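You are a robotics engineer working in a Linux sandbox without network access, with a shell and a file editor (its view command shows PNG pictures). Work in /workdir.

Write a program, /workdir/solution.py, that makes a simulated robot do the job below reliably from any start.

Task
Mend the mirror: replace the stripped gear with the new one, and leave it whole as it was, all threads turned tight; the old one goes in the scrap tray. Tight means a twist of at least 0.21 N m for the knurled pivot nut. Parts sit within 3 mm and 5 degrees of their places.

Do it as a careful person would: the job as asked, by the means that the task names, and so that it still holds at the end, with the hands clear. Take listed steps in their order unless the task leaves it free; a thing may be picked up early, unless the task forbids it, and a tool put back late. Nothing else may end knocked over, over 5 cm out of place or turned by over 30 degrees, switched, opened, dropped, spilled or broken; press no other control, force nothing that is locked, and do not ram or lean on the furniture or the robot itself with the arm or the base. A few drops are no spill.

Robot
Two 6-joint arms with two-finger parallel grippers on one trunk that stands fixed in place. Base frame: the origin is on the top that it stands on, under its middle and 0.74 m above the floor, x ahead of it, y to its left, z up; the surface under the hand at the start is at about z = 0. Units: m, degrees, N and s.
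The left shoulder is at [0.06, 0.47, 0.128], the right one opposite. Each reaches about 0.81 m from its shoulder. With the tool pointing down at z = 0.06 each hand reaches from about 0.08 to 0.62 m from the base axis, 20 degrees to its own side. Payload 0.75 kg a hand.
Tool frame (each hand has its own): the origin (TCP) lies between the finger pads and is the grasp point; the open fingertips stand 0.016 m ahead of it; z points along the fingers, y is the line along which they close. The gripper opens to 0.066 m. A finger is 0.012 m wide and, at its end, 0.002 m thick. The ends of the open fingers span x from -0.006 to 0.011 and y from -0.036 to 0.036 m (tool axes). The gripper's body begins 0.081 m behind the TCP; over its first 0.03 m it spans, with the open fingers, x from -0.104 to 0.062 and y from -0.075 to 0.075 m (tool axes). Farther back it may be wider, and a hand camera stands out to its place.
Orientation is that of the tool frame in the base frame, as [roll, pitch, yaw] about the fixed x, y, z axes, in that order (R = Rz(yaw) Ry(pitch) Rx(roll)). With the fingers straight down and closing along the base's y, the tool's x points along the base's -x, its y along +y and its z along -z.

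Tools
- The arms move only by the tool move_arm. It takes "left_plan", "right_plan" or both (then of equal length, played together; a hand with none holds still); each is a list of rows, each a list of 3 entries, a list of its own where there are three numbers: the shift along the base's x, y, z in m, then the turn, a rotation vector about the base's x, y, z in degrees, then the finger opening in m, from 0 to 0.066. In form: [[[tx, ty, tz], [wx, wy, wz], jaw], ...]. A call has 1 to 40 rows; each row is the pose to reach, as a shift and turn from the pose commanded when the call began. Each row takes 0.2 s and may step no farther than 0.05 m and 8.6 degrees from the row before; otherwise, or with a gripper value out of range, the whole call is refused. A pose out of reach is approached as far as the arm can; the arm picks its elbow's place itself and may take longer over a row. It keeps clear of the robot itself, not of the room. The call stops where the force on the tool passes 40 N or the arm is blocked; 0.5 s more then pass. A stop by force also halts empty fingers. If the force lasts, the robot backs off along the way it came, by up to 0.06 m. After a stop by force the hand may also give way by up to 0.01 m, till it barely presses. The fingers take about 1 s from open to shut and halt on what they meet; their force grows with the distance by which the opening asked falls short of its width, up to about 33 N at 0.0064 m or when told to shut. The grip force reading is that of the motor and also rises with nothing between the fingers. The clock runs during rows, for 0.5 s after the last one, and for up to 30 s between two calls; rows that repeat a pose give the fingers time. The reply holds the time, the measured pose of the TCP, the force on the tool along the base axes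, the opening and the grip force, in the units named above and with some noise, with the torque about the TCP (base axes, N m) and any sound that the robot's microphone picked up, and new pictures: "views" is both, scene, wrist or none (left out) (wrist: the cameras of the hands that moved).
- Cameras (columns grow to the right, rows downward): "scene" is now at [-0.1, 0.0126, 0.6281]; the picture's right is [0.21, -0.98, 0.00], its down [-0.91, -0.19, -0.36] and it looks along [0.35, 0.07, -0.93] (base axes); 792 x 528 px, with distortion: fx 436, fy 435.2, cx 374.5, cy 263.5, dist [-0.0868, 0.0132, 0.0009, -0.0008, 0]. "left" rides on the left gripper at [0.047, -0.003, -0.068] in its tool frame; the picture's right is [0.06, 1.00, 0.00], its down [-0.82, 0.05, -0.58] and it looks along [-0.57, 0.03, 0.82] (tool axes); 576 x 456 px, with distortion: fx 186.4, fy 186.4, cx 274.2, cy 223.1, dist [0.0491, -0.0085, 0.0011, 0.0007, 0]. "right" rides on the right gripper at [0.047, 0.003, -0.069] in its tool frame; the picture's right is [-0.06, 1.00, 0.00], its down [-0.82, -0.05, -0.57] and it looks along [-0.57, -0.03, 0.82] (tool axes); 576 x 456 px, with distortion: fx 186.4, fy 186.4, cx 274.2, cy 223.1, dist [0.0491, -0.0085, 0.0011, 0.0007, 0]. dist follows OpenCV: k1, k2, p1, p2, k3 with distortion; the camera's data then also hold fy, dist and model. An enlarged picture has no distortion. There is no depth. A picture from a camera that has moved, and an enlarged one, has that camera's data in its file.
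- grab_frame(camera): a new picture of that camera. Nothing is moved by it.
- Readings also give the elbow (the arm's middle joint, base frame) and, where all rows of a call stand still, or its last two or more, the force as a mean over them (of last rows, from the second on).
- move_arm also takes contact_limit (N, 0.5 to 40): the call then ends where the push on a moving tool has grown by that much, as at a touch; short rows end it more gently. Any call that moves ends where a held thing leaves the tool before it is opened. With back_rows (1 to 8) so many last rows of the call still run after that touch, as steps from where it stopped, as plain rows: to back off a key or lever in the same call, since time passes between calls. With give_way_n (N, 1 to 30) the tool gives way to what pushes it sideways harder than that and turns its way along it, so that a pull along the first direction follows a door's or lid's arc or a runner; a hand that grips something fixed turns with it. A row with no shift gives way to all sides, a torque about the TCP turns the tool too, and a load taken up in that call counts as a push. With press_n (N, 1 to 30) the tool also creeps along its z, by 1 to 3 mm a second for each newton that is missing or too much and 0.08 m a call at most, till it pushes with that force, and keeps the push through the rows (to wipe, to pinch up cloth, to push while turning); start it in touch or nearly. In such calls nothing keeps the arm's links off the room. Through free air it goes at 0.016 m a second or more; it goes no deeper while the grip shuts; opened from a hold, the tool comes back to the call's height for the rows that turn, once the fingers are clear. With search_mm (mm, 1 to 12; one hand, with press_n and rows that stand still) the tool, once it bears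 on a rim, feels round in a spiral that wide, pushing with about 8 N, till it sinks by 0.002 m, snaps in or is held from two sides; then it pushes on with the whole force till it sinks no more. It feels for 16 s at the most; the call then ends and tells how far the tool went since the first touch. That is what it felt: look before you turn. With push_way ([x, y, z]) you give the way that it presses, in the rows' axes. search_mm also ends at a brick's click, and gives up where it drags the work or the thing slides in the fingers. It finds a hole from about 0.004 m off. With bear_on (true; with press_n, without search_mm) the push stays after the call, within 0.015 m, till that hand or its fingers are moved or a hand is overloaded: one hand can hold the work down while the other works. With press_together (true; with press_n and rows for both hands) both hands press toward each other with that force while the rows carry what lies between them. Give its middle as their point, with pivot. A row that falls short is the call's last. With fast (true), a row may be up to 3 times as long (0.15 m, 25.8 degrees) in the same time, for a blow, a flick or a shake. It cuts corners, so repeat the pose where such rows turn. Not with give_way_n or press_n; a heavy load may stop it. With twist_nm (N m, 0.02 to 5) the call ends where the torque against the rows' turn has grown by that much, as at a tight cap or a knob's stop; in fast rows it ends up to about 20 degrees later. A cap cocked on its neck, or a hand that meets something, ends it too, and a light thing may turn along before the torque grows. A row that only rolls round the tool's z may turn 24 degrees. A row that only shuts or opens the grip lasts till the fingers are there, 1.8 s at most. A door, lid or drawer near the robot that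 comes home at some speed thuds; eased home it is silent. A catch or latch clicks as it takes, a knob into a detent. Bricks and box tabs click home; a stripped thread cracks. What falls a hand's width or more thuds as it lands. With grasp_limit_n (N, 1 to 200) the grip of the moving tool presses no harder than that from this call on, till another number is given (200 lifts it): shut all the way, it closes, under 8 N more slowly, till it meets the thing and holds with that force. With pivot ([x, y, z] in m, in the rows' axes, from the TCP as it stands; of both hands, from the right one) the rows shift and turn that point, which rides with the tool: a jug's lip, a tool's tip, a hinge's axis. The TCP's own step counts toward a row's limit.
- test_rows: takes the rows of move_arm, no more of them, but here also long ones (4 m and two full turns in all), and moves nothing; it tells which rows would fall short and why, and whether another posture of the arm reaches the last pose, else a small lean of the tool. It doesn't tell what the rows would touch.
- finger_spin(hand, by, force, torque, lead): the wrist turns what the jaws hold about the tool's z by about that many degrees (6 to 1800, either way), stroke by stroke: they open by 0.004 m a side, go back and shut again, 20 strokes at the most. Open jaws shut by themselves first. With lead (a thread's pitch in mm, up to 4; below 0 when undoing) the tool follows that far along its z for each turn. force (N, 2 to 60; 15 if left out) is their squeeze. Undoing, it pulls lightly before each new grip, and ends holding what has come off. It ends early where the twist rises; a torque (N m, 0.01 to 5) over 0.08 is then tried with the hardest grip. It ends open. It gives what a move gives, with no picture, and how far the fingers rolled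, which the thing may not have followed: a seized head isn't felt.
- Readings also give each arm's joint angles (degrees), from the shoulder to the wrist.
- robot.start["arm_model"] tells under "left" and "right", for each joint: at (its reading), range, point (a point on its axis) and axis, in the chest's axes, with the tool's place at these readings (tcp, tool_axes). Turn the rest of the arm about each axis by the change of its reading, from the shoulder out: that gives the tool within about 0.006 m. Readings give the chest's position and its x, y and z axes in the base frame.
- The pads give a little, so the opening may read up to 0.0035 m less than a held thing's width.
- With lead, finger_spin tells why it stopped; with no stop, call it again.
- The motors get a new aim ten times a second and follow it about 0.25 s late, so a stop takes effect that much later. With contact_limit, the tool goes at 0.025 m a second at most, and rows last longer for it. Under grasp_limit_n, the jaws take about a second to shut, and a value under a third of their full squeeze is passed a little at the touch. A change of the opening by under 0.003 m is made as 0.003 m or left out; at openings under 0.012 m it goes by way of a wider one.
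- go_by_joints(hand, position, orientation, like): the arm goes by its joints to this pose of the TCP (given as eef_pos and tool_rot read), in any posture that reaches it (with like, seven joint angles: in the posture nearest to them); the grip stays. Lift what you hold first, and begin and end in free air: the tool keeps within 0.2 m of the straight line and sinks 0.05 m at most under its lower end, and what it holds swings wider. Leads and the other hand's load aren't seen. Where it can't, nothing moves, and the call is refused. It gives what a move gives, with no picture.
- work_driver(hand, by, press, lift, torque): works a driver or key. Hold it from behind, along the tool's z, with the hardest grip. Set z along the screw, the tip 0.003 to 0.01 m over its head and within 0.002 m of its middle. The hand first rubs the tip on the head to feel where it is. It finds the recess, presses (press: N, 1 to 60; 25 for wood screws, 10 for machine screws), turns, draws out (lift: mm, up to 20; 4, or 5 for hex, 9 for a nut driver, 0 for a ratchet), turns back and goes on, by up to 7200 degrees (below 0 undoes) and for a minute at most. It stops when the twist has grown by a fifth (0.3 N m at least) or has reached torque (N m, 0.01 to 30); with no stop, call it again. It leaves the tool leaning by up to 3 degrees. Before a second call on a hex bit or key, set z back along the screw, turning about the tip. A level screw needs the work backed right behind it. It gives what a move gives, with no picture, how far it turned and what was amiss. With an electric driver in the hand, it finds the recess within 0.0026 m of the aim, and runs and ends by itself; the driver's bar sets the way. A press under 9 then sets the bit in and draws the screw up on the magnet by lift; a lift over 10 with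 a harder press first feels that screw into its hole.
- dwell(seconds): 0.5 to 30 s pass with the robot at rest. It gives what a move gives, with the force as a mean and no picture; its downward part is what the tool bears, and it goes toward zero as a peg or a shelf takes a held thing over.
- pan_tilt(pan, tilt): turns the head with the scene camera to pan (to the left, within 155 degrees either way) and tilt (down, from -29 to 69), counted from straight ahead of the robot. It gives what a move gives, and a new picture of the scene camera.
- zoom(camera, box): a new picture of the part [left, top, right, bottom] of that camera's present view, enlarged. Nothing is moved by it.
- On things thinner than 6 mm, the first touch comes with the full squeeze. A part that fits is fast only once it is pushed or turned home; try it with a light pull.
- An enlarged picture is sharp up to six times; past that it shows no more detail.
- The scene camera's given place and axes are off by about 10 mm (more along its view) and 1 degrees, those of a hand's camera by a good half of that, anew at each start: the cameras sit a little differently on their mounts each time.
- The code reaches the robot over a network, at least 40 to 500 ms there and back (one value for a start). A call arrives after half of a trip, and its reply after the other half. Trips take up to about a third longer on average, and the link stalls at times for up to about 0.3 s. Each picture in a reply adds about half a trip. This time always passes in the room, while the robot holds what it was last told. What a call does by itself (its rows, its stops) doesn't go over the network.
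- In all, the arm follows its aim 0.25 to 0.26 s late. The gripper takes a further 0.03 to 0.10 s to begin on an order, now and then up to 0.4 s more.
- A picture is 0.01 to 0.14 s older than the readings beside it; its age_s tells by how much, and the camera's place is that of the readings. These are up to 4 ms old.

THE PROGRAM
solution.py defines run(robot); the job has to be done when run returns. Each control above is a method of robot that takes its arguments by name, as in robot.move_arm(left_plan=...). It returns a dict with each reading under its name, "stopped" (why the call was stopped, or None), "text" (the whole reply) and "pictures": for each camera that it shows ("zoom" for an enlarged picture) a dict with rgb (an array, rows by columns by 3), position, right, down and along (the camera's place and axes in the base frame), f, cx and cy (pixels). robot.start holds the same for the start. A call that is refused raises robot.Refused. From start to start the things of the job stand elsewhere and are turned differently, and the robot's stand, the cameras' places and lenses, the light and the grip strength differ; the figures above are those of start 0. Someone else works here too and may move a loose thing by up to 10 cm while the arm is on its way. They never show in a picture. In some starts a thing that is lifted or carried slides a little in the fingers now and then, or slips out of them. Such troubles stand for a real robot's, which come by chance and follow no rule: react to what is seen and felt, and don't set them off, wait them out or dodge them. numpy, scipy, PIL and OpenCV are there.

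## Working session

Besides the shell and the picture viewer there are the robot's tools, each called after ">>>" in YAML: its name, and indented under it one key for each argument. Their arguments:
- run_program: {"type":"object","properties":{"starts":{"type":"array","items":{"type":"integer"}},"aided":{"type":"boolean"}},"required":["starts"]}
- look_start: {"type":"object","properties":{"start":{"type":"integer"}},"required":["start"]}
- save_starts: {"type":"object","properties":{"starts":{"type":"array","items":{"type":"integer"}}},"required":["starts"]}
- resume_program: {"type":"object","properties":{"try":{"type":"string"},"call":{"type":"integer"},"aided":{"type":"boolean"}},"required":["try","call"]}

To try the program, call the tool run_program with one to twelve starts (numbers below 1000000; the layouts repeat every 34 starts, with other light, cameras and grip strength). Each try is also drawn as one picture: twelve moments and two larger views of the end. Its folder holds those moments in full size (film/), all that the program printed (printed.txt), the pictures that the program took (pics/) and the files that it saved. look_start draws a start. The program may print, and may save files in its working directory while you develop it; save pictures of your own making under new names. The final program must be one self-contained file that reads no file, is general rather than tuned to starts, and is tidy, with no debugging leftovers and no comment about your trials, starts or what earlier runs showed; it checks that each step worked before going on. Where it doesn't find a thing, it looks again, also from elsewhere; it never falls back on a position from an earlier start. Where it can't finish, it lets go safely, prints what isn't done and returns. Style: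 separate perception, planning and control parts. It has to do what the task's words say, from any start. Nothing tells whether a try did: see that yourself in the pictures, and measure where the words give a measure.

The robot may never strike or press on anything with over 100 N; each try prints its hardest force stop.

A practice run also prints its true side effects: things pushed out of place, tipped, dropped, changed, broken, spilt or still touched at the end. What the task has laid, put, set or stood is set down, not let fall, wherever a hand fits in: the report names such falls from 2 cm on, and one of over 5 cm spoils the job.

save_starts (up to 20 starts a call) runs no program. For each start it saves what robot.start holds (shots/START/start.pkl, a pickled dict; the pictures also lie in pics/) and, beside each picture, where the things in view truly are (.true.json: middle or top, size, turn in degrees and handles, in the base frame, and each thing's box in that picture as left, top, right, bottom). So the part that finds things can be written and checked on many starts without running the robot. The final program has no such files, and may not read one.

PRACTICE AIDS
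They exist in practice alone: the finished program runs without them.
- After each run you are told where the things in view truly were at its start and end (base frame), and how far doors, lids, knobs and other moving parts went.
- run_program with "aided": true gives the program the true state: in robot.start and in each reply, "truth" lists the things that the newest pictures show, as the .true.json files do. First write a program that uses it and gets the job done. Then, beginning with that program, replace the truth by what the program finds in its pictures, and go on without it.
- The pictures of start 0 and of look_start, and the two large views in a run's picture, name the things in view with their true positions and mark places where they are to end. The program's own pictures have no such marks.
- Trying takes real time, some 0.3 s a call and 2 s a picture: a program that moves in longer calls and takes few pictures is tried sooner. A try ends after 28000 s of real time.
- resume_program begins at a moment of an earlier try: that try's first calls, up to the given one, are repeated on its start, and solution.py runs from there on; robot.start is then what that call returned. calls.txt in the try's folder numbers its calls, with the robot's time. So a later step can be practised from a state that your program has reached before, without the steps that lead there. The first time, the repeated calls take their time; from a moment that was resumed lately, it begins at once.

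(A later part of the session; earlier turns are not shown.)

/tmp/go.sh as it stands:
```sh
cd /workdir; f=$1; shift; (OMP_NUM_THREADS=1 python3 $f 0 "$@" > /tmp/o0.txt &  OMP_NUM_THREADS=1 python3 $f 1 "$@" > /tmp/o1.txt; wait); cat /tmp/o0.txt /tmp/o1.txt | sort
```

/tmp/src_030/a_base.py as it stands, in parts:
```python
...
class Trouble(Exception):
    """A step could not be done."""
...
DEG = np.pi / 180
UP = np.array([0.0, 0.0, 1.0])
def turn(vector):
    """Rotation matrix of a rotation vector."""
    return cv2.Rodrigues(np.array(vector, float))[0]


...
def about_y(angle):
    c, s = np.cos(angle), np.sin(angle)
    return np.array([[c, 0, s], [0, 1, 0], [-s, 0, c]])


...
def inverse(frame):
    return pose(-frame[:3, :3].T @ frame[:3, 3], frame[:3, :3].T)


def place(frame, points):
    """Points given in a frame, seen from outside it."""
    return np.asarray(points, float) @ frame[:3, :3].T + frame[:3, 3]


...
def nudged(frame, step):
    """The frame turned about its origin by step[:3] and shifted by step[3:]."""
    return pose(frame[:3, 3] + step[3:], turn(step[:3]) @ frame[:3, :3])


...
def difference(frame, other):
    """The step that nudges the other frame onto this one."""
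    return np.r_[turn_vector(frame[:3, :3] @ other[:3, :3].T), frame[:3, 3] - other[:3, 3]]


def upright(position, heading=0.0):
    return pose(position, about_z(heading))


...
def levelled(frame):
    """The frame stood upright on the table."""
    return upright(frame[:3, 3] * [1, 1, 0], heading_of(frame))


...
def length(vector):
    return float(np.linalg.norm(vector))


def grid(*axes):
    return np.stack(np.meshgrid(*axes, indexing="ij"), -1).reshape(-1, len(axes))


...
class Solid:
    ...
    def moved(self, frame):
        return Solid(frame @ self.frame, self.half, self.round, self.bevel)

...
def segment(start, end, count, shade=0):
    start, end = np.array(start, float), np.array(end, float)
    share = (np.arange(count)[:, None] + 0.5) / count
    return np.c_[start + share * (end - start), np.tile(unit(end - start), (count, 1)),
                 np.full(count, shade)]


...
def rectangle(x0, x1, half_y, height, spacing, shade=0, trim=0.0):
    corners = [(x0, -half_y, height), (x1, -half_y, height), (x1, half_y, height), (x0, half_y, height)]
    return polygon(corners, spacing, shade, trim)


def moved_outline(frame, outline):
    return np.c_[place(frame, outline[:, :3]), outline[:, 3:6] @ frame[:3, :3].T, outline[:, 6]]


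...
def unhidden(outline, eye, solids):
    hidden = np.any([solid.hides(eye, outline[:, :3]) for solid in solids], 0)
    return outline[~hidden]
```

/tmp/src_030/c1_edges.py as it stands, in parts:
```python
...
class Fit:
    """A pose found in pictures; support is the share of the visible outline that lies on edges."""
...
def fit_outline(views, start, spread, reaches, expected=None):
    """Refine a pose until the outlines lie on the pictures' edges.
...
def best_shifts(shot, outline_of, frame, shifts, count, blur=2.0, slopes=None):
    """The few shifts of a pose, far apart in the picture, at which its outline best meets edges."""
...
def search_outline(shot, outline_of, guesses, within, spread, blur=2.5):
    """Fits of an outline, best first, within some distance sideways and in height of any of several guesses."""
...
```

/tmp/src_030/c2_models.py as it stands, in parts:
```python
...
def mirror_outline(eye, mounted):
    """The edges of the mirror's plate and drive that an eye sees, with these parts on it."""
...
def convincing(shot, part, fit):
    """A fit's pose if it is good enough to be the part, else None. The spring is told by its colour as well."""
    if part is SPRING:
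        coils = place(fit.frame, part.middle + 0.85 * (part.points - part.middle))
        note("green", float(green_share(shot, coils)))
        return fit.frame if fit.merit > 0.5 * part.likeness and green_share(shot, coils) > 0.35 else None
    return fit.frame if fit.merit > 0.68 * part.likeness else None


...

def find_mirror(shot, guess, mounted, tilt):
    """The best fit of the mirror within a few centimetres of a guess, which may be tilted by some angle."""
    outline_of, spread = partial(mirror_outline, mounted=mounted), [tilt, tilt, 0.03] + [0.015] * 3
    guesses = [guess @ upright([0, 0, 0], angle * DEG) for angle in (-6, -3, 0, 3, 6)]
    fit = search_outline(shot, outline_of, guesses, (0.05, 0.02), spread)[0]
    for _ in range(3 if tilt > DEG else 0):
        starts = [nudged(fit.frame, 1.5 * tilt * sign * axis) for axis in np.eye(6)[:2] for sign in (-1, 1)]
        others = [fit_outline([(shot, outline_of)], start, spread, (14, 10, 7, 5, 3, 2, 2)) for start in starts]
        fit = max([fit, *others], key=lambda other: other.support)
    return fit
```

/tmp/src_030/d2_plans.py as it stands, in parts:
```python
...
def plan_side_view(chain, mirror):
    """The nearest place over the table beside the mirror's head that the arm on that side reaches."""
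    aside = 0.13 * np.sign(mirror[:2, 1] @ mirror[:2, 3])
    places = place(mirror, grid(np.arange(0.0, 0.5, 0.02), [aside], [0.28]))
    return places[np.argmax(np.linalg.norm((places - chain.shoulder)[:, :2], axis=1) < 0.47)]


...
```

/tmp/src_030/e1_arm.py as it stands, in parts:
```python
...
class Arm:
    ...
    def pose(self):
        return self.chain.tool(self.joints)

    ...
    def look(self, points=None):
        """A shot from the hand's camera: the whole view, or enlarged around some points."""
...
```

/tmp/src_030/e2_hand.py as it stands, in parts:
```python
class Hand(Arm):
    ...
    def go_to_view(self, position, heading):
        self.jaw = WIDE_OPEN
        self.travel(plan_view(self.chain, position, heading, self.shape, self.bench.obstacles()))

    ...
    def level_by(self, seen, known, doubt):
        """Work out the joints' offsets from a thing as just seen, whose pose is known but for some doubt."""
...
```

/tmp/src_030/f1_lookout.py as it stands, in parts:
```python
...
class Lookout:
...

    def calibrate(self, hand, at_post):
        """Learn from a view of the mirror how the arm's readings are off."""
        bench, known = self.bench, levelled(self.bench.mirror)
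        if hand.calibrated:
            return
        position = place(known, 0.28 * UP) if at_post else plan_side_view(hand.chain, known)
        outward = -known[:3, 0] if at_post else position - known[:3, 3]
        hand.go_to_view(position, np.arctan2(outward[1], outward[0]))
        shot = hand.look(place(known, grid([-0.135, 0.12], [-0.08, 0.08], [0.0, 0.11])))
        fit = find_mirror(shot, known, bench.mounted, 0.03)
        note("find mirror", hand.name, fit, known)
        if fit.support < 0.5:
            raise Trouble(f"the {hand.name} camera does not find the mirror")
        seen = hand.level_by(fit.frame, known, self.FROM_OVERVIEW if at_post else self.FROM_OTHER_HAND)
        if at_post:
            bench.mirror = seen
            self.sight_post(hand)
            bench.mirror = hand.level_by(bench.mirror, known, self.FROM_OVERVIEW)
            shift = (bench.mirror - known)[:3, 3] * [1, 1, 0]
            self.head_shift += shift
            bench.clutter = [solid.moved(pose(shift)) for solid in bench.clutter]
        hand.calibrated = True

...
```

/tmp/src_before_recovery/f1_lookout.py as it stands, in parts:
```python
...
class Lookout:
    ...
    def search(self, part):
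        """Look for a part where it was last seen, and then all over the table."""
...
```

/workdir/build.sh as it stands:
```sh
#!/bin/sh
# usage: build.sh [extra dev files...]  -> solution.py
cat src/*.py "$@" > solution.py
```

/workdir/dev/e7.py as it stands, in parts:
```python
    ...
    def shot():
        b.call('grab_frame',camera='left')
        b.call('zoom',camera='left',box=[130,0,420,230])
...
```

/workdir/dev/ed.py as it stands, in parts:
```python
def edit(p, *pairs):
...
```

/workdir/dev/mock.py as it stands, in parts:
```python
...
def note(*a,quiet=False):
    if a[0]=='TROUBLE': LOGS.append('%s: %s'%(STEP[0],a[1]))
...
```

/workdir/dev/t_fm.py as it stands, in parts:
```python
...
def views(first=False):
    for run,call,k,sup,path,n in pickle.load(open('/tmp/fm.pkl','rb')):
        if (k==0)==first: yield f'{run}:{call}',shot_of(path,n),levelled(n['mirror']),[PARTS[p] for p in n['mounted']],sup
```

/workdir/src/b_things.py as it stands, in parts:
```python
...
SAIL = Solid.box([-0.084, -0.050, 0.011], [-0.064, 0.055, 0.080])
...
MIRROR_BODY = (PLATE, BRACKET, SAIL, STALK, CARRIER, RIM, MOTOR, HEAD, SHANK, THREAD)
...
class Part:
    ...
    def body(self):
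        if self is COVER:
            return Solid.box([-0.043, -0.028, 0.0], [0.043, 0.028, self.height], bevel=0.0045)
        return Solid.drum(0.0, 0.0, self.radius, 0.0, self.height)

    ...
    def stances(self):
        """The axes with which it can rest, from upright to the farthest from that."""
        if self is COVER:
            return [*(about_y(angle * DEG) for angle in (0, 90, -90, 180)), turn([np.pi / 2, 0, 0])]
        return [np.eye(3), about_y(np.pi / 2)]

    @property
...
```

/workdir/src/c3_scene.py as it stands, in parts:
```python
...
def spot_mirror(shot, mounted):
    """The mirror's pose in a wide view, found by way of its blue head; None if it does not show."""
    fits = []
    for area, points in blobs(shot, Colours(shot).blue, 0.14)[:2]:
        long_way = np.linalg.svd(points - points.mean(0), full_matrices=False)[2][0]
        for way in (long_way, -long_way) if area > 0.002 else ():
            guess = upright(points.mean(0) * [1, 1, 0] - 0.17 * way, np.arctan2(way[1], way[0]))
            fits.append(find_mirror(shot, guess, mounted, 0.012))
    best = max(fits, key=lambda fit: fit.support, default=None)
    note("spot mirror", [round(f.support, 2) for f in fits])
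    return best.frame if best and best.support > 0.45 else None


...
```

```bash
cd /workdir && cat dev/ed.py && python3 - <<'EOF'
exec(open('dev/ed.py').read())
edit('src/c2_models.py',
(('def find_mirror(shot, guess, mounted, tilt):','    return fit\n<<END>>'),'') if False else
('''def find_mirror(shot, guess, mounted, tilt):
    """The best fit of the mirror within a few centimetres of a guess, which may be tilted by some angle."""
    outline_of, spread = partial(mirror_outline, mounted=mounted), [tilt, tilt, 0.03] + [0.015] * 3
    guesses = [guess @ upright([0, 0, 0], angle * DEG) for angle in (-6, -3, 0, 3, 6)]
    fit = search_outline(shot, outline_of, guesses, (0.05, 0.02), spread)[0]
    for _ in range(3 if tilt > DEG else 0):
        starts = [nudged(fit.frame, 1.5 * tilt * sign * axis) for axis in np.eye(6)[:2] for sign in (-1, 1)]
        others = [fit_outline([(shot, outline_of)], start, spread, (14, 10, 7, 5, 3, 2, 2)) for start in starts]
        fit = max([fit, *others], key=lambda other: other.support)
    return fit
''','''def find_mirror(shot, guess, mounted):
    """The best fit of the mirror within a few centimetres of a guess."""
    guesses = [guess @ upright([0, 0, 0], angle * DEG) for angle in (-6, -3, 0, 3, 6)]
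    spread = [0.012, 0.012, 0.03] + [0.015] * 3
    return search_outline(shot, partial(mirror_outline, mounted=mounted), guesses, (0.05, 0.02), spread)[0]


def mirror_creases(eye, mounted):
    """The plate's bevel and the bracket's inner face, which from aside show better than their silhouettes."""
    corners = [(-0.084, y, z) for y, z in ((-0.058, 0.02), (-0.058, 0.078), (0.058, 0.078), (0.058, 0.02))]
    edges = [segment(*ends, count, -1) for *ends, count in zip(corners, corners[1:], (14, 29, 14))]
    solids = [solid for solid in MIRROR_BODY if solid is not SAIL] + [part.body.moved(part.mounted) for part in mounted]
    return unhidden(np.vstack([*edges, rectangle(-0.109, 0.0993, 0.061, 0.011, 0.005)]), eye, solids)


def find_mirror_from_hand(shot, known, mounted, doubt):
    """The mirror as a hand's camera sees it. The camera is turned by some degrees, and shifted within a doubt."""
    camera, spread = pose(shot.eye), np.r_[[2.5 * DEG] * 3, doubt]
    mirror = inverse(camera) @ known

    def outline_of(eye):
        eye = place(inverse(mirror), eye)
        return moved_outline(mirror, np.vstack([mirror_outline(eye, mounted), mirror_creases(eye, mounted)]))

    shifts, slopes = grid(*[np.linspace(-2, 2, 21) * doubt[0]] * 2, [0.0]), shot.slopes(2.5)
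    starts = [best_shifts(shot, outline_of, pose(shot.eye, turn(vector)), shifts, 1, 2.5, slopes)[0]
              for vector in grid(*[np.arange(-6, 7, 3) * DEG] * 3)]
    starts.sort(key=lambda start: -start[0])
    fits = [fit_outline([(shot, outline_of)], start, spread, (10, 7, 5, 3, 2, 2), camera) for _, start in starts[:12]]
    best = max(fits, key=lambda fit: fit.merit - 0.003 * length(difference(fit.frame, camera) / spread) ** 2)
    return Fit(best.frame @ mirror, best.support, best.seen)
'''))
edit('src/c3_scene.py',('find_mirror(shot, guess, mounted, 0.012)','find_mirror(shot, guess, mounted)'))
EOF
cat > /tmp/t4.py <<'EOF'
exec(open('/workdir/dev/t_fm.py').read())
part=int(sys.argv[1])
for i,(name,s,known,mounted,sup) in enumerate(views(True)):
    if i%2!=part: continue
    f=find_mirror_from_hand(s,known,mounted,[.012,.012,.005])
    run=name.split(':')[0]; txt=open(f'/workdir/runs/{run}/notes.txt').read()
    m=re.search(r'find mirror \w+ \S+ \[(.*?)\] deg \[(.*?)\] mm',txt); old=np.r_[np.array(m[1].split(),float),np.array(m[2].split(),float)]
    new=difference(f.frame,known)*np.r_[[1/DEG]*3,[1e3]*3]
    print(name,'%.2f %.2f'%(sup,f.support),'%.1f deg %.1f mm'%(length((new-old)[:3]),length((new-old)[3:])),(difference(known@inverse(f.frame)@s.frame,s.frame)*np.r_[[1/DEG]*3,[1e3]*3]).round(1),flush=True)
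EOF
sh /tmp/go.sh /tmp/t4.py > /tmp/a.txt; wc -l /tmp/a.txt; awk '$4>0.8 || $6>3 || $3<0.72' /tmp/a.txt
```

```text
def edit(p, *pairs):
    p='/workdir/'+p; s=open(p).read()
    for a,b in pairs:
        if isinstance(a,tuple):
            i=s.index(a[0]); j=s.index(a[1],i) if a[1] else len(s); s=s[:i]+b+s[j:]
        else:
            assert a in s,(p,a); s=s.replace(a,b)
    open(p,'w').write(s)
64 /tmp/a.txt
026_start44:11 0.75 0.71 1.1 deg 0.9 mm [ 2.9 -0.5 -1.4  5.5 31.3  2.4]
028_start44:16 0.79 0.74 1.1 deg 0.9 mm [ 2.9 -0.6 -1.6  5.9 32.2  0.8]
```

```bash
cd /workdir && python3 - <<'EOF'
exec(open('dev/ed.py').read())
edit('src/f1_lookout.py',
(('    def calibrate(self, hand, at_post):','        seen = hand.level_by('),
'''    def see_mirror(self, hand, known, at_post):
        """The mirror's pose as a hand's camera sees it, from over the post or from beside the head."""
        position = place(known, 0.28 * UP) if at_post else plan_side_view(hand.chain, known)
        outward = -known[:3, 0] if at_post else position - known[:3, 3]
        doubt = [0.012, 0.012, 0.005] if at_post else [0.008, 0.008, 0.003]
        for rise, least_support in ((0.0, 0.65), (0.05, 0.6), (-0.03, 0.5)):
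            hand.go_to_view(position + rise * UP, np.arctan2(outward[1], outward[0]))
            shot = hand.look(place(known, grid([-0.135, 0.12], [-0.08, 0.08], [0.0, 0.11])))
            fit = find_mirror_from_hand(shot, known, self.bench.mounted, doubt)
            note("find mirror", hand.name, fit, known)
            if fit.support > least_support:
                return fit.frame
        raise Trouble(f"the {hand.name} camera does not find the mirror")

    def calibrate(self, hand, at_post):
        """Learn from a view of the mirror how the arm's readings are off."""
        bench, known = self.bench, levelled(self.bench.mirror)
        if hand.calibrated:
            return
        seen = self.see_mirror(hand, known, at_post)
'''),
('seen = hand.level_by(fit.frame, known,','seen = hand.level_by(seen, known,'))
edit('src/b_things.py',
('''        return [np.eye(3), about_y(np.pi / 2)]
''','''        return [np.eye(3), about_y(np.pi / 2)] if self.height > 0.8 * self.radius else [np.eye(3)]
'''),
('''"""The axes with which it can rest, from upright to the farthest from that."""''',
 '''"""The axes with which it can rest, from upright to the farthest from that; flat parts fall flat."""'''))
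s=open('src/f1_lookout.py').read().rstrip('\n')+'\n'; open('src/f1_lookout.py','w').write(s)
EOF
head -3 src/f2_porter.py; grep -n "find_mirror\|see_mirror" dev/mock.py; sed -n 1,200p dev/mock.py
```

```text
class Porter:
81:find_mirror=fit_mirror=lambda *a:Fit(W.m,.9,200); find_part=lambda shot,p,*a,**k:Fit(W.parts[p],.9,200); spot_likely_places=lambda shot,p,*a:[W.parts[p][:3,3]]
"""kinematic mock: whole job with perception replaced by truth; finds planning dead ends. usage: mock.py k0 k1 (k<20: known layouts, else random)"""
exec(open('/workdir/dev/ld.py').read())
VERB=[False]; LOGS=[]
def note(*a,quiet=False):
    if a[0]=='TROUBLE': LOGS.append('%s: %s'%(STEP[0],a[1]))
STEP=['']
def mark(job,name,index=0):
    STEP[0]=name; b=job.bench
    if name=='put on the drive cover' and W.stance is not None:
        r=np.random.default_rng(W.k*7+W.stance); sp=b.free_spots(); sol=b.obstacles(COVER)
        for _ in range(500):
            spot=sp[r.integers(len(sp))]; f=COVER.resting(spot,about_z(r.uniform(-np.pi,np.pi))@COVER.stances[W.stance])
            if length(spot-W.m[:3,3])<.2 and min(s.distance(place(f,COVER.points)).min() for s in sol)>.01: break
        W.parts[COVER]=f; b.lying[COVER]=f.copy(); W.info.append('stance %d at %s %.0f'%(W.stance,place(inverse(W.m),spot)[:2].round(2),np.degrees(np.arctan2(*(inverse(W.m)@f)[1::-1,[0,2,2,0,2][W.stance]]))))
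def layout(k):
    if k<20: return pickle.load(open('/workdir/dev/layouts.pkl','rb'))[k]
    r=np.random.default_rng(k)
    while True:
        if r.random()<.5: m=upright([r.choice([.135,.135,.185,.115]),r.choice([0,.1,.1,.2,.05,.15,.25]),0],-np.pi/2)
        else: m=upright([r.choice([.115,.165,.215,.265]),r.choice([-.05,-.1,-.15,-.2,-.25,0]),0],np.pi/2)
        tray=m@upright([r.uniform(.25,.43),r.uniform(-.13,.13),0],r.uniform(-40,40)*DEG); gear=m@upright([r.uniform(-.27,.16),r.uniform(-.14,.14),0])
        board=m@upright([r.uniform(-.08,.09),r.uniform(.13,.29),0],np.pi/2+r.uniform(-20,20)*DEG)
        if heading_of(m)>0: board=m@upright([r.uniform(-.08,.09),m[0,3]+r.uniform(.08,.2),0],np.pi/2+r.uniform(-20,20)*DEG)
        sol=[*ROBOT_BODY,*(s.moved(m) for s in MIRROR_BODY),*(s.moved(board) for s in BOARD)]; g=gear[:3,3]
        fl=place(tray,grid([-.065,0,.065],[-.05,0,.05],[.014]))
        if min(s.distance(g+.007*UP) for s in sol+[TRAY.moved(tray)])<.045 or min(s.distance(fl).min() for s in sol)<.01 or min(g[0],tray[0,3])<0.0: continue
        if min(s.moved(board).distance(place(m,grid([-.11,0,.1,.27],[-.06,.06],[.01,.1]))).min() for s in BOARD)<.03: continue
        if HEAD.moved(m).distance(tray[:3,3]+.1*UP)<.035: continue
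        sh=Kinematics(1 if heading_of(m)<0 else -1).shoulder
        if length((m[:3,3]-sh)[:2])>.5 or length((tray[:3,3]-sh*[1,-1,1])[:2])>.45 or length((g-sh)[:2])>.5: continue
        return m,tray,gear,board
REAL=dict(spot_mirror=spot_mirror,spot_board=spot_board)
class W: pass
class Robot:
    class Refused(Exception): pass
    def __init__(s):
        s.cmd={'left':hanging([.33,.44,.3],np.pi),'right':hanging([.3,-.47,.32],np.pi)}; s.gap={'left':.066,'right':.066}; s.held={}; s.calls=0; s.worst=(1,''); s.start=s.reply(); s.rows=0
    def reply(s):
        s.calls+=1; r={'stopped':None,'clock':0,'pictures':{k:None for k in('left','right','scene','zoom')}}
        for h,p in s.cmd.items():
            r.update({h+'_eef_pos':p[:3,3],h+'_tool_rot':Rotation.from_matrix(p[:3,:3]).as_euler('xyz',degrees=True),h+'_finger_gap':s.gap[h],h+'_joint angles':np.zeros(7),h+'_contact_force':np.zeros(3),h+'_ft_torque':np.zeros(3)})
        return r
    def __getattr__(s,n): return lambda **a:s.reply()
    def move_arm(s,**a):
        h='left' if 'left_plan' in a else 'right'; K=Kinematics(1 if h=='left' else -1); c0=s.cmd[h]; P=[]; prev=np.zeros(6)
        for t,w,j in a[h+'_plan']:
            d=np.r_[np.array(w)*DEG,t]; roll=abs(unit(turn_vector(turn(d[:3])@turn(prev[:3]).T))@c0[:3,2])>.99
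            if length(d[3:]-prev[3:])>.05 or length(turn_vector(turn(d[:3])@turn(prev[:3]).T))>(24 if roll else 8.6)*DEG: raise s.Refused('row too long')
            prev=d; P.append(K.joints(nudged(c0,d))); s.rows+=1
        s.cmd[h]=tool=K.tool(P[-1])
        if length((tool-nudged(c0,d))[:3,3])>.002: LOGS.append('%s: short by %.3f'%(STEP[0],length((tool-nudged(c0,d))[:3,3])))
        if h in s.held:
            p,g=s.held[h]; W.parts[p]=tool@g
            if j>0: del s.held[h]; W.parts[p]=W.settle(p,W.parts[p]); s.gap[h]=j
        elif j==0:
            p=min(W.parts,key=lambda p:length(place(W.parts[p],(p.grip_height+.016)*UP if is_upright(W.parts[p]) else p.middle)-tool[:3,3])); g=inverse(tool)@W.parts[p]; s.held[h]=(p,g); s.gap[h]=(COVER_WALL if p.is_pinched(g) else 2*p.radius)-.001
        else: s.gap[h]=j
        sol=[*ROBOT_BODY,*(x.moved(W.m) for x in MIRROR_BODY if x in(HEAD,BRACKET,SAIL,PLATE)),*(x.moved(W.tray) for x in TRAY_WALLS),*([] if W.board is None else (x.moved(W.board) for x in BOARD))]
        P=P[::2]+P[-1:]; room=clearances(K,P,hand_points(s.gap[h]),sol).min()
        if room<s.worst[0]: s.worst=(room,STEP[0])
        if VERB[0] and room<.006:
            c=np.array([clearances(K,P,hand_points(s.gap[h]),[x]) for x in sol]); i,j=np.unravel_index(c.argmin(),c.shape); print(s.calls,STEP[0],'room %.4f'%room,'solid',i-len(ROBOT_BODY),'row',j,len(P),place(inverse(W.m),K.tool(P[j])[:3,3]),np.degrees(P[j]).round(0),s.gap[h],file=sys.stderr)
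        return s.reply()
def floor_of(p,f):
    l=inverse(W.m)@f
    if length((l-p.mounted)[:2,3])<.004 and not(p is OLD_GEAR and W.on(COVER)): return p.seat
    if W.on(COVER) and length((l-COVER.mounted)[:2,3])<.03: return .1402
    if TRAY.moved(W.tray).distance(f[:3,3]*[1,1,0]+.01*UP)<0: return .004
    return 0.
W.on=lambda p:length((inverse(W.m)@W.parts[p]-p.mounted)[:3,3])<.004
W.settle=lambda p,f:p.resting(np.r_[place(f,p.middle)[:2],floor_of(p,f)],squared(f))
is_reversed=lambda *a:False
class Shot:
    def __init__(s,*a): s.frame=np.eye(4)
    given_frame=staticmethod(lambda p:np.eye(4))
    def mask_out(s,*a): pass
    def within(s,f): s.tool=f; return s
Arm.look=lambda s,points=None:Shot(); Arm.calibrate_camera=lambda s:True; Arm.aim_for=lambda s,j,m=0:s.chain.tool(j); Arm.anchor=lambda s:(setattr(s,'aim',s.read_pose),setattr(s,'anchored',True))
zoom_box=lambda *a:None; Hand.level_by=lambda s,seen,*a:seen
spot_mirror=lambda *a:W.m; spot_board=lambda *a:W.board; spot_tray=lambda *a:W.tray
find_mirror=fit_mirror=lambda *a:Fit(W.m,.9,200); find_part=lambda shot,p,*a,**k:Fit(W.parts[p],.9,200); spot_likely_places=lambda shot,p,*a:[W.parts[p][:3,3]]
fit_held=lambda shot,p,g:Fit(inverse(shot.tool)@W.parts[p],.9,200); height_on_post=lambda shot,m,p:p.seat if W.on(p) else None
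def spot_bare_table(shot,solids):
    x0,x1=(-.085,.7) if heading_of(W.m)<0 else(-.4,W.m[0,3]+.225); eye=np.array([-.1,0,.628]); around=np.vstack([circle(r,0,8)[:,:3] for r in(.015,.032)]); P=(WORK_AREA[:,None]+around).reshape(-1,3)
    hid=np.any([s.grown(.012).hides(eye,P) for s in solids if s.top<.6],0).reshape(len(WORK_AREA),-1); off=((P[:,0]<x0)|(P[:,0]>x1)).reshape(len(WORK_AREA),-1)
    return np.where((off&~hid).any(1),-1,~hid.any(1))
def feel_down(s,goal,h=0):
    f=s.pose@s.grip; d=s.load.heights(f)[0]-(.127 if s.load is NUT and floor_of(NUT,f)>.1 else floor_of(s.load,f)); s.line_to(raised(s.pose,-min(d,s.pose[2,3]-goal[2,3]))); return s.pose[2,3]-goal[2,3]
Hand.feel_down=feel_down
def unscrew(s,height,may_be_loose):
    h=s.hand; lo,hi=plan_strokes(h.chain,h.pose,s.bench.obstacles(NUT)); W.info.append('stroke %.0f'%np.degrees(hi-lo)); s.regrip_nut(hi,height,200); h.roll_to(lo)
def screw_on(s):
    h=s.hand; lo,hi=plan_strokes(h.chain,h.pose,s.bench.obstacles()); h.roll_to(hi); s.bench.mounted.append(NUT); s.regrip_nut(lo,NUT.seat,18)
Fitter.unscrew=unscrew; Fitter.screw_on=screw_on; Fitter.press_cover=lambda s:None
def trial(k,stance=None):
    W.k,W.stance=k,stance
    W.m,W.tray,gear,W.board=layout(k); W.parts={p:W.m@p.mounted for p in(OLD_GEAR,RING,SPRING,NUT,COVER)}; W.parts[NEW_GEAR]=gear; W.info=[]; LOGS.clear()
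    r=Robot(); t0=time.time(); job=Repair(r); import io,contextlib; o=io.StringIO()
    with contextlib.redirect_stdout(o): job.carry_out()
    ok=o.getvalue().startswith('The mirror'); I=inverse(W.m)
    print(k,'OK ' if ok else 'BAD',W.m[:2,3].round(2),'tray',(I@W.tray)[:2,3].round(2),'gear',(I@gear)[:2,3].round(2),'calls',r.calls,'rows',r.rows,'room %.0f'%(r.worst[0]*1e3),r.worst[1][:18],*W.info,'%.0fs'%(time.time()-t0),list(dict.fromkeys(LOGS)) or '',flush=True)
    return job
if __name__=='__main__':
    if sys.argv[1]=='-v': VERB[0]=sys.argv.pop(1)
    for a in sys.argv[1:]:
        a,*st=a.split('s')
        for k in(range(*map(int,a.split(':'))) if ':' in a else [int(a)]): trial(k,int(st[0]) if st else None)
```

```bash
cd /workdir && sed -i 's/^find_mirror=fit_mirror=/find_mirror_from_hand=fit_mirror=/' dev/mock.py && (python3 dev/mock.py 0 5 10 2>&1 | cut -c1-200) && ./build.sh dev/rec.py && python3 -c "import ast;ast.parse(open('solution.py').read())" && rm -rf /tmp/src_031 && cp -r src /tmp/src_031
```

```text
0 OK  [0.14 0.1 ] tray [0.26 0.09] gear [-0.15 -0.06] calls 166 rows 959 room -0 put on the new gea stroke 220 11s 
5 OK  [ 0.16 -0.15] tray [0.28 0.05] gear [-0.2   0.03] calls 168 rows 1070 room -0 put on the new gea stroke 220 15s 
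10 OK  [ 0.12 -0.05] tray [ 0.32 -0.11] gear [-0.17  0.06] calls 166 rows 978 room -0 put on the new gea stroke 190 15s 
```

```bash
cd /workdir && python3 dev/mock.py -v 0 2>&1 | cut -c1-200
```

```text
67 take off the stripped gear room -0.0000 solid 3 row 1 3 [0.002 0.    0.089] [-79.   9. 106.   0.  65.  11.] 0.057999999999999996
68 take off the stripped gear room -0.0000 solid 3 row 0 2 [0.002 0.    0.089] [-79.   9. 106.   0.  65.  11.] 0.039
86 put on the new gear room -0.0000 solid 3 row 3 5 [0.002 0.    0.089] [-79.   9. 106.   0.  65.  11.] 0.039
87 put on the new gear room -0.0000 solid 3 row 0 2 [0.002 0.    0.089] [-79.   9. 106.   0.  65.  11.] 0.039
88 put on the new gear room -0.0000 solid 3 row 0 2 [0.002 0.    0.089] [-79.   9. 106.   0.  65.  11.] 0.057999999999999996
89 put on the new gear room 0.0037 solid 3 row 0 6 [0.0019 0.     0.0927] [-79.   9. 105.   0.  66.  11.] 0.057999999999999996
162 lay the stripped gear in the scrap tray room 0.0053 solid 5 row 0 2 [0.2676 0.1205 0.025 ] [ 57.  13. 115.   0.  52.  27.] 0.049
163 lay the stripped gear in the scrap tray room 0.0054 solid 5 row 0 5 [0.2676 0.1205 0.0281] [ 57.  12. 115.   0.  53.  27.] 0.049
0 OK  [0.14 0.1 ] tray [0.26 0.09] gear [-0.15 -0.06] calls 166 rows 959 room -0 put on the new gea stroke 220 11s 
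```

>>> run_program:
  starts: [77,78,107,108,112,113,116,118,119,121,102,114]

```text
start 77: the program ran to its end; ended at 1863 s after 355 calls; force stops 0; side effects: dm cover on the floor; picture: runs/031_start77/film.png
truly, at the start (base frame, m): new gear middle [0.202, 0.24, 0.008], turned -84.0 degrees; drive cover middle [0.135, 0.085, 0.101], turned -90.0 degrees; scrap top [0.077, -0.231, 0.004], turned -97.0 degrees; leaflet middle [0.368, 0.119, 0.133], turned -89.0 degrees; parts box middle [0.635, -0.43, 0.035], turned -85.0 degrees
truly, at the end (base frame, m): new gear middle [0.202, 0.24, 0.008], turned -84.0 degrees; thrust ring middle [0.135, 0.1, 0.088], turned -90.0 degrees; pivot spring middle [0.135, 0.1, 0.105], turned -90.0 degrees; knurled pivot nut middle [0.135, 0.1, 0.124], turned -90.0 degrees; stripped gear middle [0.135, 0.1, 0.076], turned -90.0 degrees; scrap top [0.077, -0.231, 0.004], turned -97.0 degrees; scrap tray middle [0.077, -0.231, 0.014], turned -97.0 degrees; leaflet middle [0.368, 0.119, 0.133], turned -89.0 degrees; parts box middle [0.635, -0.43, 0.035], turned -85.0 degrees
take off the drive cover [36] TROUBLE the drive cover slipped from the fingers
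take off the drive cover [85] TROUBLE the drive cover is not to be found
take off the drive cover [130] TROUBLE the drive cover is not to be found
take off the drive cover [174] TROUBLE the drive cover is not to be found
take off the drive cover [219] TROUBLE the drive cover is not to be found
take off the drive cover [263] TROUBLE the drive cover is not to be found
take off the drive cover [308] TROUBLE the drive cover is not to be found
take off the drive cover [352] TROUBLE the drive cover is not to be found
Stopped: the drive cover is not to be found. Not done: take off the drive cover; take off the pivot nut; take off the pivot spring; take off the thrust ring; take off the stripped gear; put on the new gear; put on the thrust ring; put on the pivot spring; put on the pivot nut; put on the drive cover; lay the stripped gear in the scrap tray; clear the hands.

start 78: the program ran to its end; ended at 697 s after 480 calls; force stops 0; side effects: none; picture: runs/031_start78/film.png
truly, at the start (base frame, m): new gear middle [0.05, -0.22, 0.008], turned 73.0 degrees; drive cover middle [0.115, -0.035, 0.101], turned 90.0 degrees; scrap top [0.228, 0.267, 0.004], turned 109.0 degrees; scrap tray middle [0.228, 0.267, 0.014], turned 109.0 degrees
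truly, at the end (base frame, m): drive cover middle [0.115, -0.035, 0.101], turned 90.0 degrees; stripped gear middle [0.224, 0.265, 0.012], turned 161.0 degrees; scrap top [0.228, 0.267, 0.004], turned 109.0 degrees; scrap tray middle [0.228, 0.267, 0.014], turned 109.0 degrees
The mirror is mended, and the stripped gear lies in the scrap tray.

start 107: the program ran to its end; ended at 663 s after 487 calls; force stops 0; side effects: none; picture: runs/031_start107/film.png
truly, at the start (base frame, m): new gear middle [0.135, -0.347, 0.008], turned 78.0 degrees; drive cover middle [0.165, -0.135, 0.101], turned 90.0 degrees; scrap top [0.111, 0.131, 0.004], turned 118.0 degrees
truly, at the end (base frame, m): drive cover middle [0.165, -0.135, 0.101], turned 90.0 degrees; stripped gear middle [0.09, 0.161, 0.012], turned -141.0 degrees; scrap top [0.111, 0.131, 0.004], turned 118.0 degrees
The mirror is mended, and the stripped gear lies in the scrap tray.

start 108: the program ran to its end; ended at 713 s after 516 calls; force stops 0; side effects: none; picture: runs/031_start108/film.png
truly, at the start (base frame, m): new gear middle [0.092, -0.332, 0.008], turned -130.0 degrees; drive cover middle [0.165, -0.085, 0.101], turned 90.0 degrees; scrap top [0.191, 0.214, 0.004], turned 119.0 degrees; scrap tray middle [0.191, 0.214, 0.014], turned 119.0 degrees
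truly, at the end (base frame, m): drive cover middle [0.165, -0.085, 0.101], turned 90.0 degrees; stripped gear middle [0.196, 0.235, 0.012], turned 53.0 degrees; scrap top [0.191, 0.214, 0.004], turned 119.0 degrees; scrap tray middle [0.191, 0.214, 0.014], turned 119.0 degrees
put on the thrust ring [259] TROUBLE the thrust ring is not where it was
The mirror is mended, and the stripped gear lies in the scrap tray.

start 112: the program ran to its end; ended at 756 s after 521 calls; force stops 0; side effects: none; picture: runs/031_start112/film.png
truly, at the start (base frame, m): new gear middle [0.05, -0.22, 0.008], turned 73.0 degrees; drive cover middle [0.115, -0.035, 0.101], turned 90.0 degrees; scrap top [0.228, 0.267, 0.004], turned 109.0 degrees; scrap tray middle [0.228, 0.267, 0.014], turned 109.0 degrees
truly, at the end (base frame, m): drive cover middle [0.115, -0.035, 0.101], turned 90.0 degrees; stripped gear middle [0.222, 0.268, 0.012], turned 161.0 degrees; scrap top [0.228, 0.267, 0.004], turned 109.0 degrees; scrap tray middle [0.228, 0.267, 0.014], turned 109.0 degrees
The mirror is mended, and the stripped gear lies in the scrap tray.

start 113: the program ran to its end; ended at 821 s after 488 calls; force stops 0; side effects: none; picture: runs/031_start113/film.png
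truly, at the start (base frame, m): new gear middle [0.331, -0.145, 0.008], turned 112.0 degrees; drive cover middle [0.215, -0.135, 0.101], turned 90.0 degrees; scrap top [0.14, 0.223, 0.004], turned 59.0 degrees; scrap tray middle [0.14, 0.223, 0.014], turned 59.0 degrees
truly, at the end (base frame, m): drive cover middle [0.215, -0.135, 0.101], turned 90.0 degrees; stripped gear middle [0.142, 0.216, 0.012], turned 114.0 degrees; scrap top [0.14, 0.223, 0.004], turned 59.0 degrees; scrap tray middle [0.14, 0.223, 0.014], turned 59.0 degrees
The mirror is mended, and the stripped gear lies in the scrap tray.

start 116: the program ran to its end; ended at 786 s after 533 calls; force stops 0; side effects: none; picture: runs/031_start116/film.png
truly, at the start (base frame, m): new gear middle [0.273, 0.048, 0.008], turned -29.0 degrees; drive cover middle [0.165, -0.085, 0.101], turned 90.0 degrees; scrap top [0.119, 0.241, 0.004], turned 66.0 degrees; scrap tray middle [0.119, 0.241, 0.014], turned 66.0 degrees
truly, at the end (base frame, m): drive cover middle [0.165, -0.085, 0.101], turned 90.0 degrees; stripped gear middle [0.123, 0.238, 0.012], turned 117.0 degrees; scrap top [0.119, 0.241, 0.004], turned 66.0 degrees; scrap tray middle [0.119, 0.241, 0.014], turned 66.0 degrees
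put on the new gear [193] TROUBLE the new gear slipped from the fingers
The mirror is mended, and the stripped gear lies in the scrap tray.

start 118: the program ran to its end; ended at 681 s after 486 calls; force stops 0; side effects: none; picture: runs/031_start118/film.png
truly, at the start (base frame, m): new gear middle [0.252, -0.404, 0.008], turned 66.0 degrees; drive cover middle [0.215, -0.135, 0.101], turned 90.0 degrees; scrap top [0.141, 0.27, 0.004], turned 112.0 degrees; scrap tray middle [0.141, 0.27, 0.014], turned 112.0 degrees
truly, at the end (base frame, m): drive cover middle [0.215, -0.135, 0.101], turned 90.0 degrees; stripped gear middle [0.137, 0.272, 0.012], turned 12.0 degrees; scrap top [0.141, 0.27, 0.004], turned 112.0 degrees; scrap tray middle [0.141, 0.27, 0.014], turned 112.0 degrees
The mirror is mended, and the stripped gear lies in the scrap tray.

start 119: the program ran to its end; ended at 688 s after 476 calls; force stops 0; side effects: none; picture: runs/031_start119/film.png
truly, at the start (base frame, m): new gear middle [0.288, -0.309, 0.008], turned 2.0 degrees; drive cover middle [0.165, -0.085, 0.101], turned 90.0 degrees; scrap top [0.06, 0.265, 0.004], turned 73.0 degrees; scrap tray middle [0.06, 0.265, 0.014], turned 73.0 degrees
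truly, at the end (base frame, m): drive cover middle [0.165, -0.085, 0.101], turned 90.0 degrees; stripped gear middle [0.056, 0.263, 0.012], turned -4.0 degrees; scrap top [0.06, 0.265, 0.004], turned 73.0 degrees; scrap tray middle [0.06, 0.265, 0.014], turned 73.0 degrees
The mirror is mended, and the stripped gear lies in the scrap tray.

start 121: the program ran to its end; ended at 783 s after 476 calls; force stops 0; side effects: none; picture: runs/031_start121/film.png
truly, at the start (base frame, m): new gear middle [0.257, -0.347, 0.008], turned -174.0 degrees; drive cover middle [0.165, -0.235, 0.101], turned 90.0 degrees; scrap top [0.126, 0.136, 0.004], turned 91.0 degrees
truly, at the end (base frame, m): drive cover middle [0.165, -0.235, 0.101], turned 90.0 degrees; stripped gear middle [0.122, 0.133, 0.012], turned 68.0 degrees; scrap top [0.126, 0.136, 0.004], turned 91.0 degrees; scrap tray middle [0.126, 0.136, 0.014], turned 91.0 degrees
The mirror is mended, and the stripped gear lies in the scrap tray.

start 102: the program ran to its end; ended at 659 s after 477 calls; force stops 0; side effects: none; picture: runs/031_start102/film.png
truly, at the start (base frame, m): new gear middle [0.078, 0.246, 0.008], turned -74.0 degrees; drive cover middle [0.135, 0.085, 0.101], turned -90.0 degrees; scrap top [0.227, -0.158, 0.004], turned -59.0 degrees; parts box middle [0.635, -0.43, 0.035], turned -85.0 degrees
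truly, at the end (base frame, m): drive cover middle [0.135, 0.085, 0.101], turned -90.0 degrees; stripped gear middle [0.253, -0.166, 0.012], turned 24.0 degrees; scrap top [0.227, -0.158, 0.004], turned -59.0 degrees; scrap tray middle [0.227, -0.158, 0.014], turned -59.0 degrees
The mirror is mended, and the stripped gear lies in the scrap tray.

start 114: the program ran to its end; ended at 858 s after 583 calls; force stops 0; side effects: none; picture: runs/031_start114/film.png
truly, at the start (base frame, m): new gear middle [0.046, 0.147, 0.008], turned -4.0 degrees; drive cover middle [0.135, 0.185, 0.101], turned -90.0 degrees; scrap top [0.141, -0.206, 0.004], turned -101.0 degrees; leaflet middle [0.467, 0.255, 0.133], turned -75.0 degrees; scrap tray middle [0.141, -0.206, 0.014], turned -101.0 degrees; paint tin middle [0.645, 0.72, 0.03], turned -84.0 degrees
truly, at the end (base frame, m): drive cover middle [0.135, 0.185, 0.101], turned -90.0 degrees; stripped gear middle [0.138, -0.209, 0.012], turned -6.0 degrees; scrap top [0.142, -0.206, 0.004], turned -101.0 degrees; leaflet middle [0.467, 0.255, 0.133], turned -75.0 degrees; scrap tray middle [0.142, -0.206, 0.014], turned -101.0 degrees
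put on the drive cover [498] TROUBLE the drive cover sits askew in the fingers
The mirror is mended, and the stripped gear lies in the scrap tray.
```

```bash
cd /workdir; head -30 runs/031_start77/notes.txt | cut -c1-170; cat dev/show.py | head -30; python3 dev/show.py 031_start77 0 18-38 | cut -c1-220
```

```text
== look over the bench call 2 t 0.0
[6] fingers left [0.95]
[10] fingers right [1.0]
[11] spot mirror [0.21, 0.82]
[11] spot board [0.48, 0.79]
[11] board 0.85/107 [-0.7  0.2  8.5] deg [ -6.9 -29.9  -2.4] mm
[11] spot tray 0.9688
[16] find mirror left 0.77/474 [-2.4 -0.7  5.1] deg [  5.3 -23.2  -0.2] mm
[16] offsets [-1.1, -0.4, 0.3, -0.2, 2.5, 1.9]
[18] sight post  0.90/237 [-0.4  0.1  0. ] deg [-1.7 -0.7 -0.7] mm
[18] offsets [-1.1, -0.4, 0.3, -0.0, 2.9, 2.0]
[19] spot tray 0.9700
[20] search new gear 0.34/144 [ 0.  -0.   2.7] deg [-20.4 -24.2   8.5] mm [ 0.5961 -0.3775  0.    ]
[21] search new gear 0.35/144 [ 0.  -0.  10.5] deg [ 8.6 23.1 -0.3] mm [ 0.6151 -0.5322  0.    ]
[26] search new gear 0.94/144 [ 0.   0.  -2.5] deg [-1.9 -5.  -0.8] mm [0.1896 0.2378 0.    ]
== take off the drive cover call 26 t 41.5
[28] sight post  0.90/237 [ 0.1 -0.1 -0. ] deg [ 0.1  0.2 -0. ] mm
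[28] on post drive cover 1.2323 0.0000
[32] SOUND pop
[33] load drive cover 0.99/166 [ 0.1  0.3 -0.1] deg [-0.8 -0.1 -0.7] mm
[34] spot tray 0.9701
[35] STOP stopped in row 9 (left hand): the held thing left the tool; the commanded pose is now the measured one
[35] SOUND thud
[36] SOUND thud, thud
[36] TROUBLE the drive cover slipped from the fingers
[41] search drive cover 0.00/0 [0. 0. 0.] deg [0. 0. 0.] mm [ 0.0567 -0.1937  0.004 ]
[41] search drive cover 0.00/0 [0. 0. 0.] deg [0. 0. 0.] mm [ 0.0567 -0.1937  0.004 ]
[41] search drive cover 0.00/0 [0. 0. 0.] deg [0. 0. 0.] mm [ 0.0567 -0.1937  0.004 ]
[41] search drive cover 0.00/0 [0. 0. 0.] deg [0. 0. 0.] mm [ 0.0567 -0.1937  0.004 ]
[41] search drive cover 0.00/0 [0. 0. 0.] deg [0. 0. 0.] mm [ 0.0567 -0.1937  0.004 ]
from ld import *
run=sys.argv[1]; LOG,NOTE=pickle.load(open(f'/workdir/runs/{run}/log.pkl','rb')); base=int(sys.argv[2]); rng=[tuple(map(int,a.split('-'))) for a in sys.argv[3:]]
aim={}; 
for i,(c,a,r,p) in enumerate(LOG):
    n=i+1+base
    if c!='move_arm' and c not in('finger_spin','dwell'): continue
    h='left' if 'left_plan' in a or a.get('hand')=='left' else 'right'
    if any(lo<=n<=hi for lo,hi in rng):
        rows=a.get(h+'_plan',[[[0]*3,[0]*3,0]]); last=rows[-1]
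        print(n,'t%.1f'%r['clock'],len(rows),'d',(np.array(last[0])*1e3).round(1),np.round(last[1],1),'p',(np.array(r[h+'_eef_pos'])*1e3).round(1),'F',r[h+'_contact_force'],'T',r[h+'_ft_torque'][2],'g',r[h+'_finger_gap'],r[h+'_gripper_force'],'roll',r[h+'_joint angles'][-1],{k:v for k,v in a.items() if 'plan' not in k} or '',(r['stopped'] or '')[:40])
22 t37.9 10 d [181.5   0.   90.4] [ 0.1 -1.5 -2. ] p [314.6  75.1 298. ] F [-5.7, 9.3, -8.3] T -0.02 g 0.066 0.1 roll -29.7  
24 t41.5 11 d [ -0.1 221.5  -3.4] [ 1.3 -1.   0. ] p [313.5 298.2 298.8] F [3.7, -1.7, 3.3] T -0.02 g 0.066 0.1 roll -52.9  
27 t46.3 13 d [-184.  -221.5  -87.8] [-1.9  2.6  2. ] p [127.7  77.2 209.4] F [0.3, -1.2, -0.2] T 0.02 g 0.066 0.1 roll -4.5  
29 t49.4 8 d [  1.1  -3.  -48.2] [ 0.1  0.  -0. ] p [128.3  74.8 160.4] F [-0.3, 3.1, -3.0] T 0.0 g 0.066 0.1 roll -4.5  
30 t51.5 6 d [  0.7  -0.5 -33.8] [ 0.  0. -0.] p [129.9  75.3 126.9] F [-0.8, 4.4, -2.5] T -0.03 g 0.066 0.2 roll -4.8  
31 t53.2 1 d [0. 0. 0.] [0. 0. 0.] p [129.6  75.5 126.9] F [-0.2, 5.2, -0.1] T 0.02 g 0.0549 32.8 roll -4.8 {'grasp_limit_n': 200} 
32 t56.7 13 d [-0.3  1.8 83.6] [-0.   0.1 -0. ] p [130.2  75.7 208.2] F [-0.7, 4.4, -5.9] T -0.02 g 0.0549 32.7 roll -5.0  
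35 t62.1 14 d [-169.5  108.9 -107.2] [ -0.3   0.9 -17.1] p [-39.3 187.  193.1] F [-0.1, 1.1, 0.2] T -0.03 g 0.0 15.9 roll 7.1  stopped in row 9 (left hand): the held t
36 t64.0 1 d [0. 0. 0.] [0. 0. 0.] p [-39.3 187.  193.1] F [-1.0, -2.9, 1.6] T -0.01 g 0.066 0.0 roll 7.1  
38 t66.4 3 d [ 0. -0.  0.] [ 0.   0.1 -0. ] p [-39.3 186.9 193.3] F [-0.2, 0.7, -1.4] T 0.01 g 0.066 0.0 roll 7.1  
```

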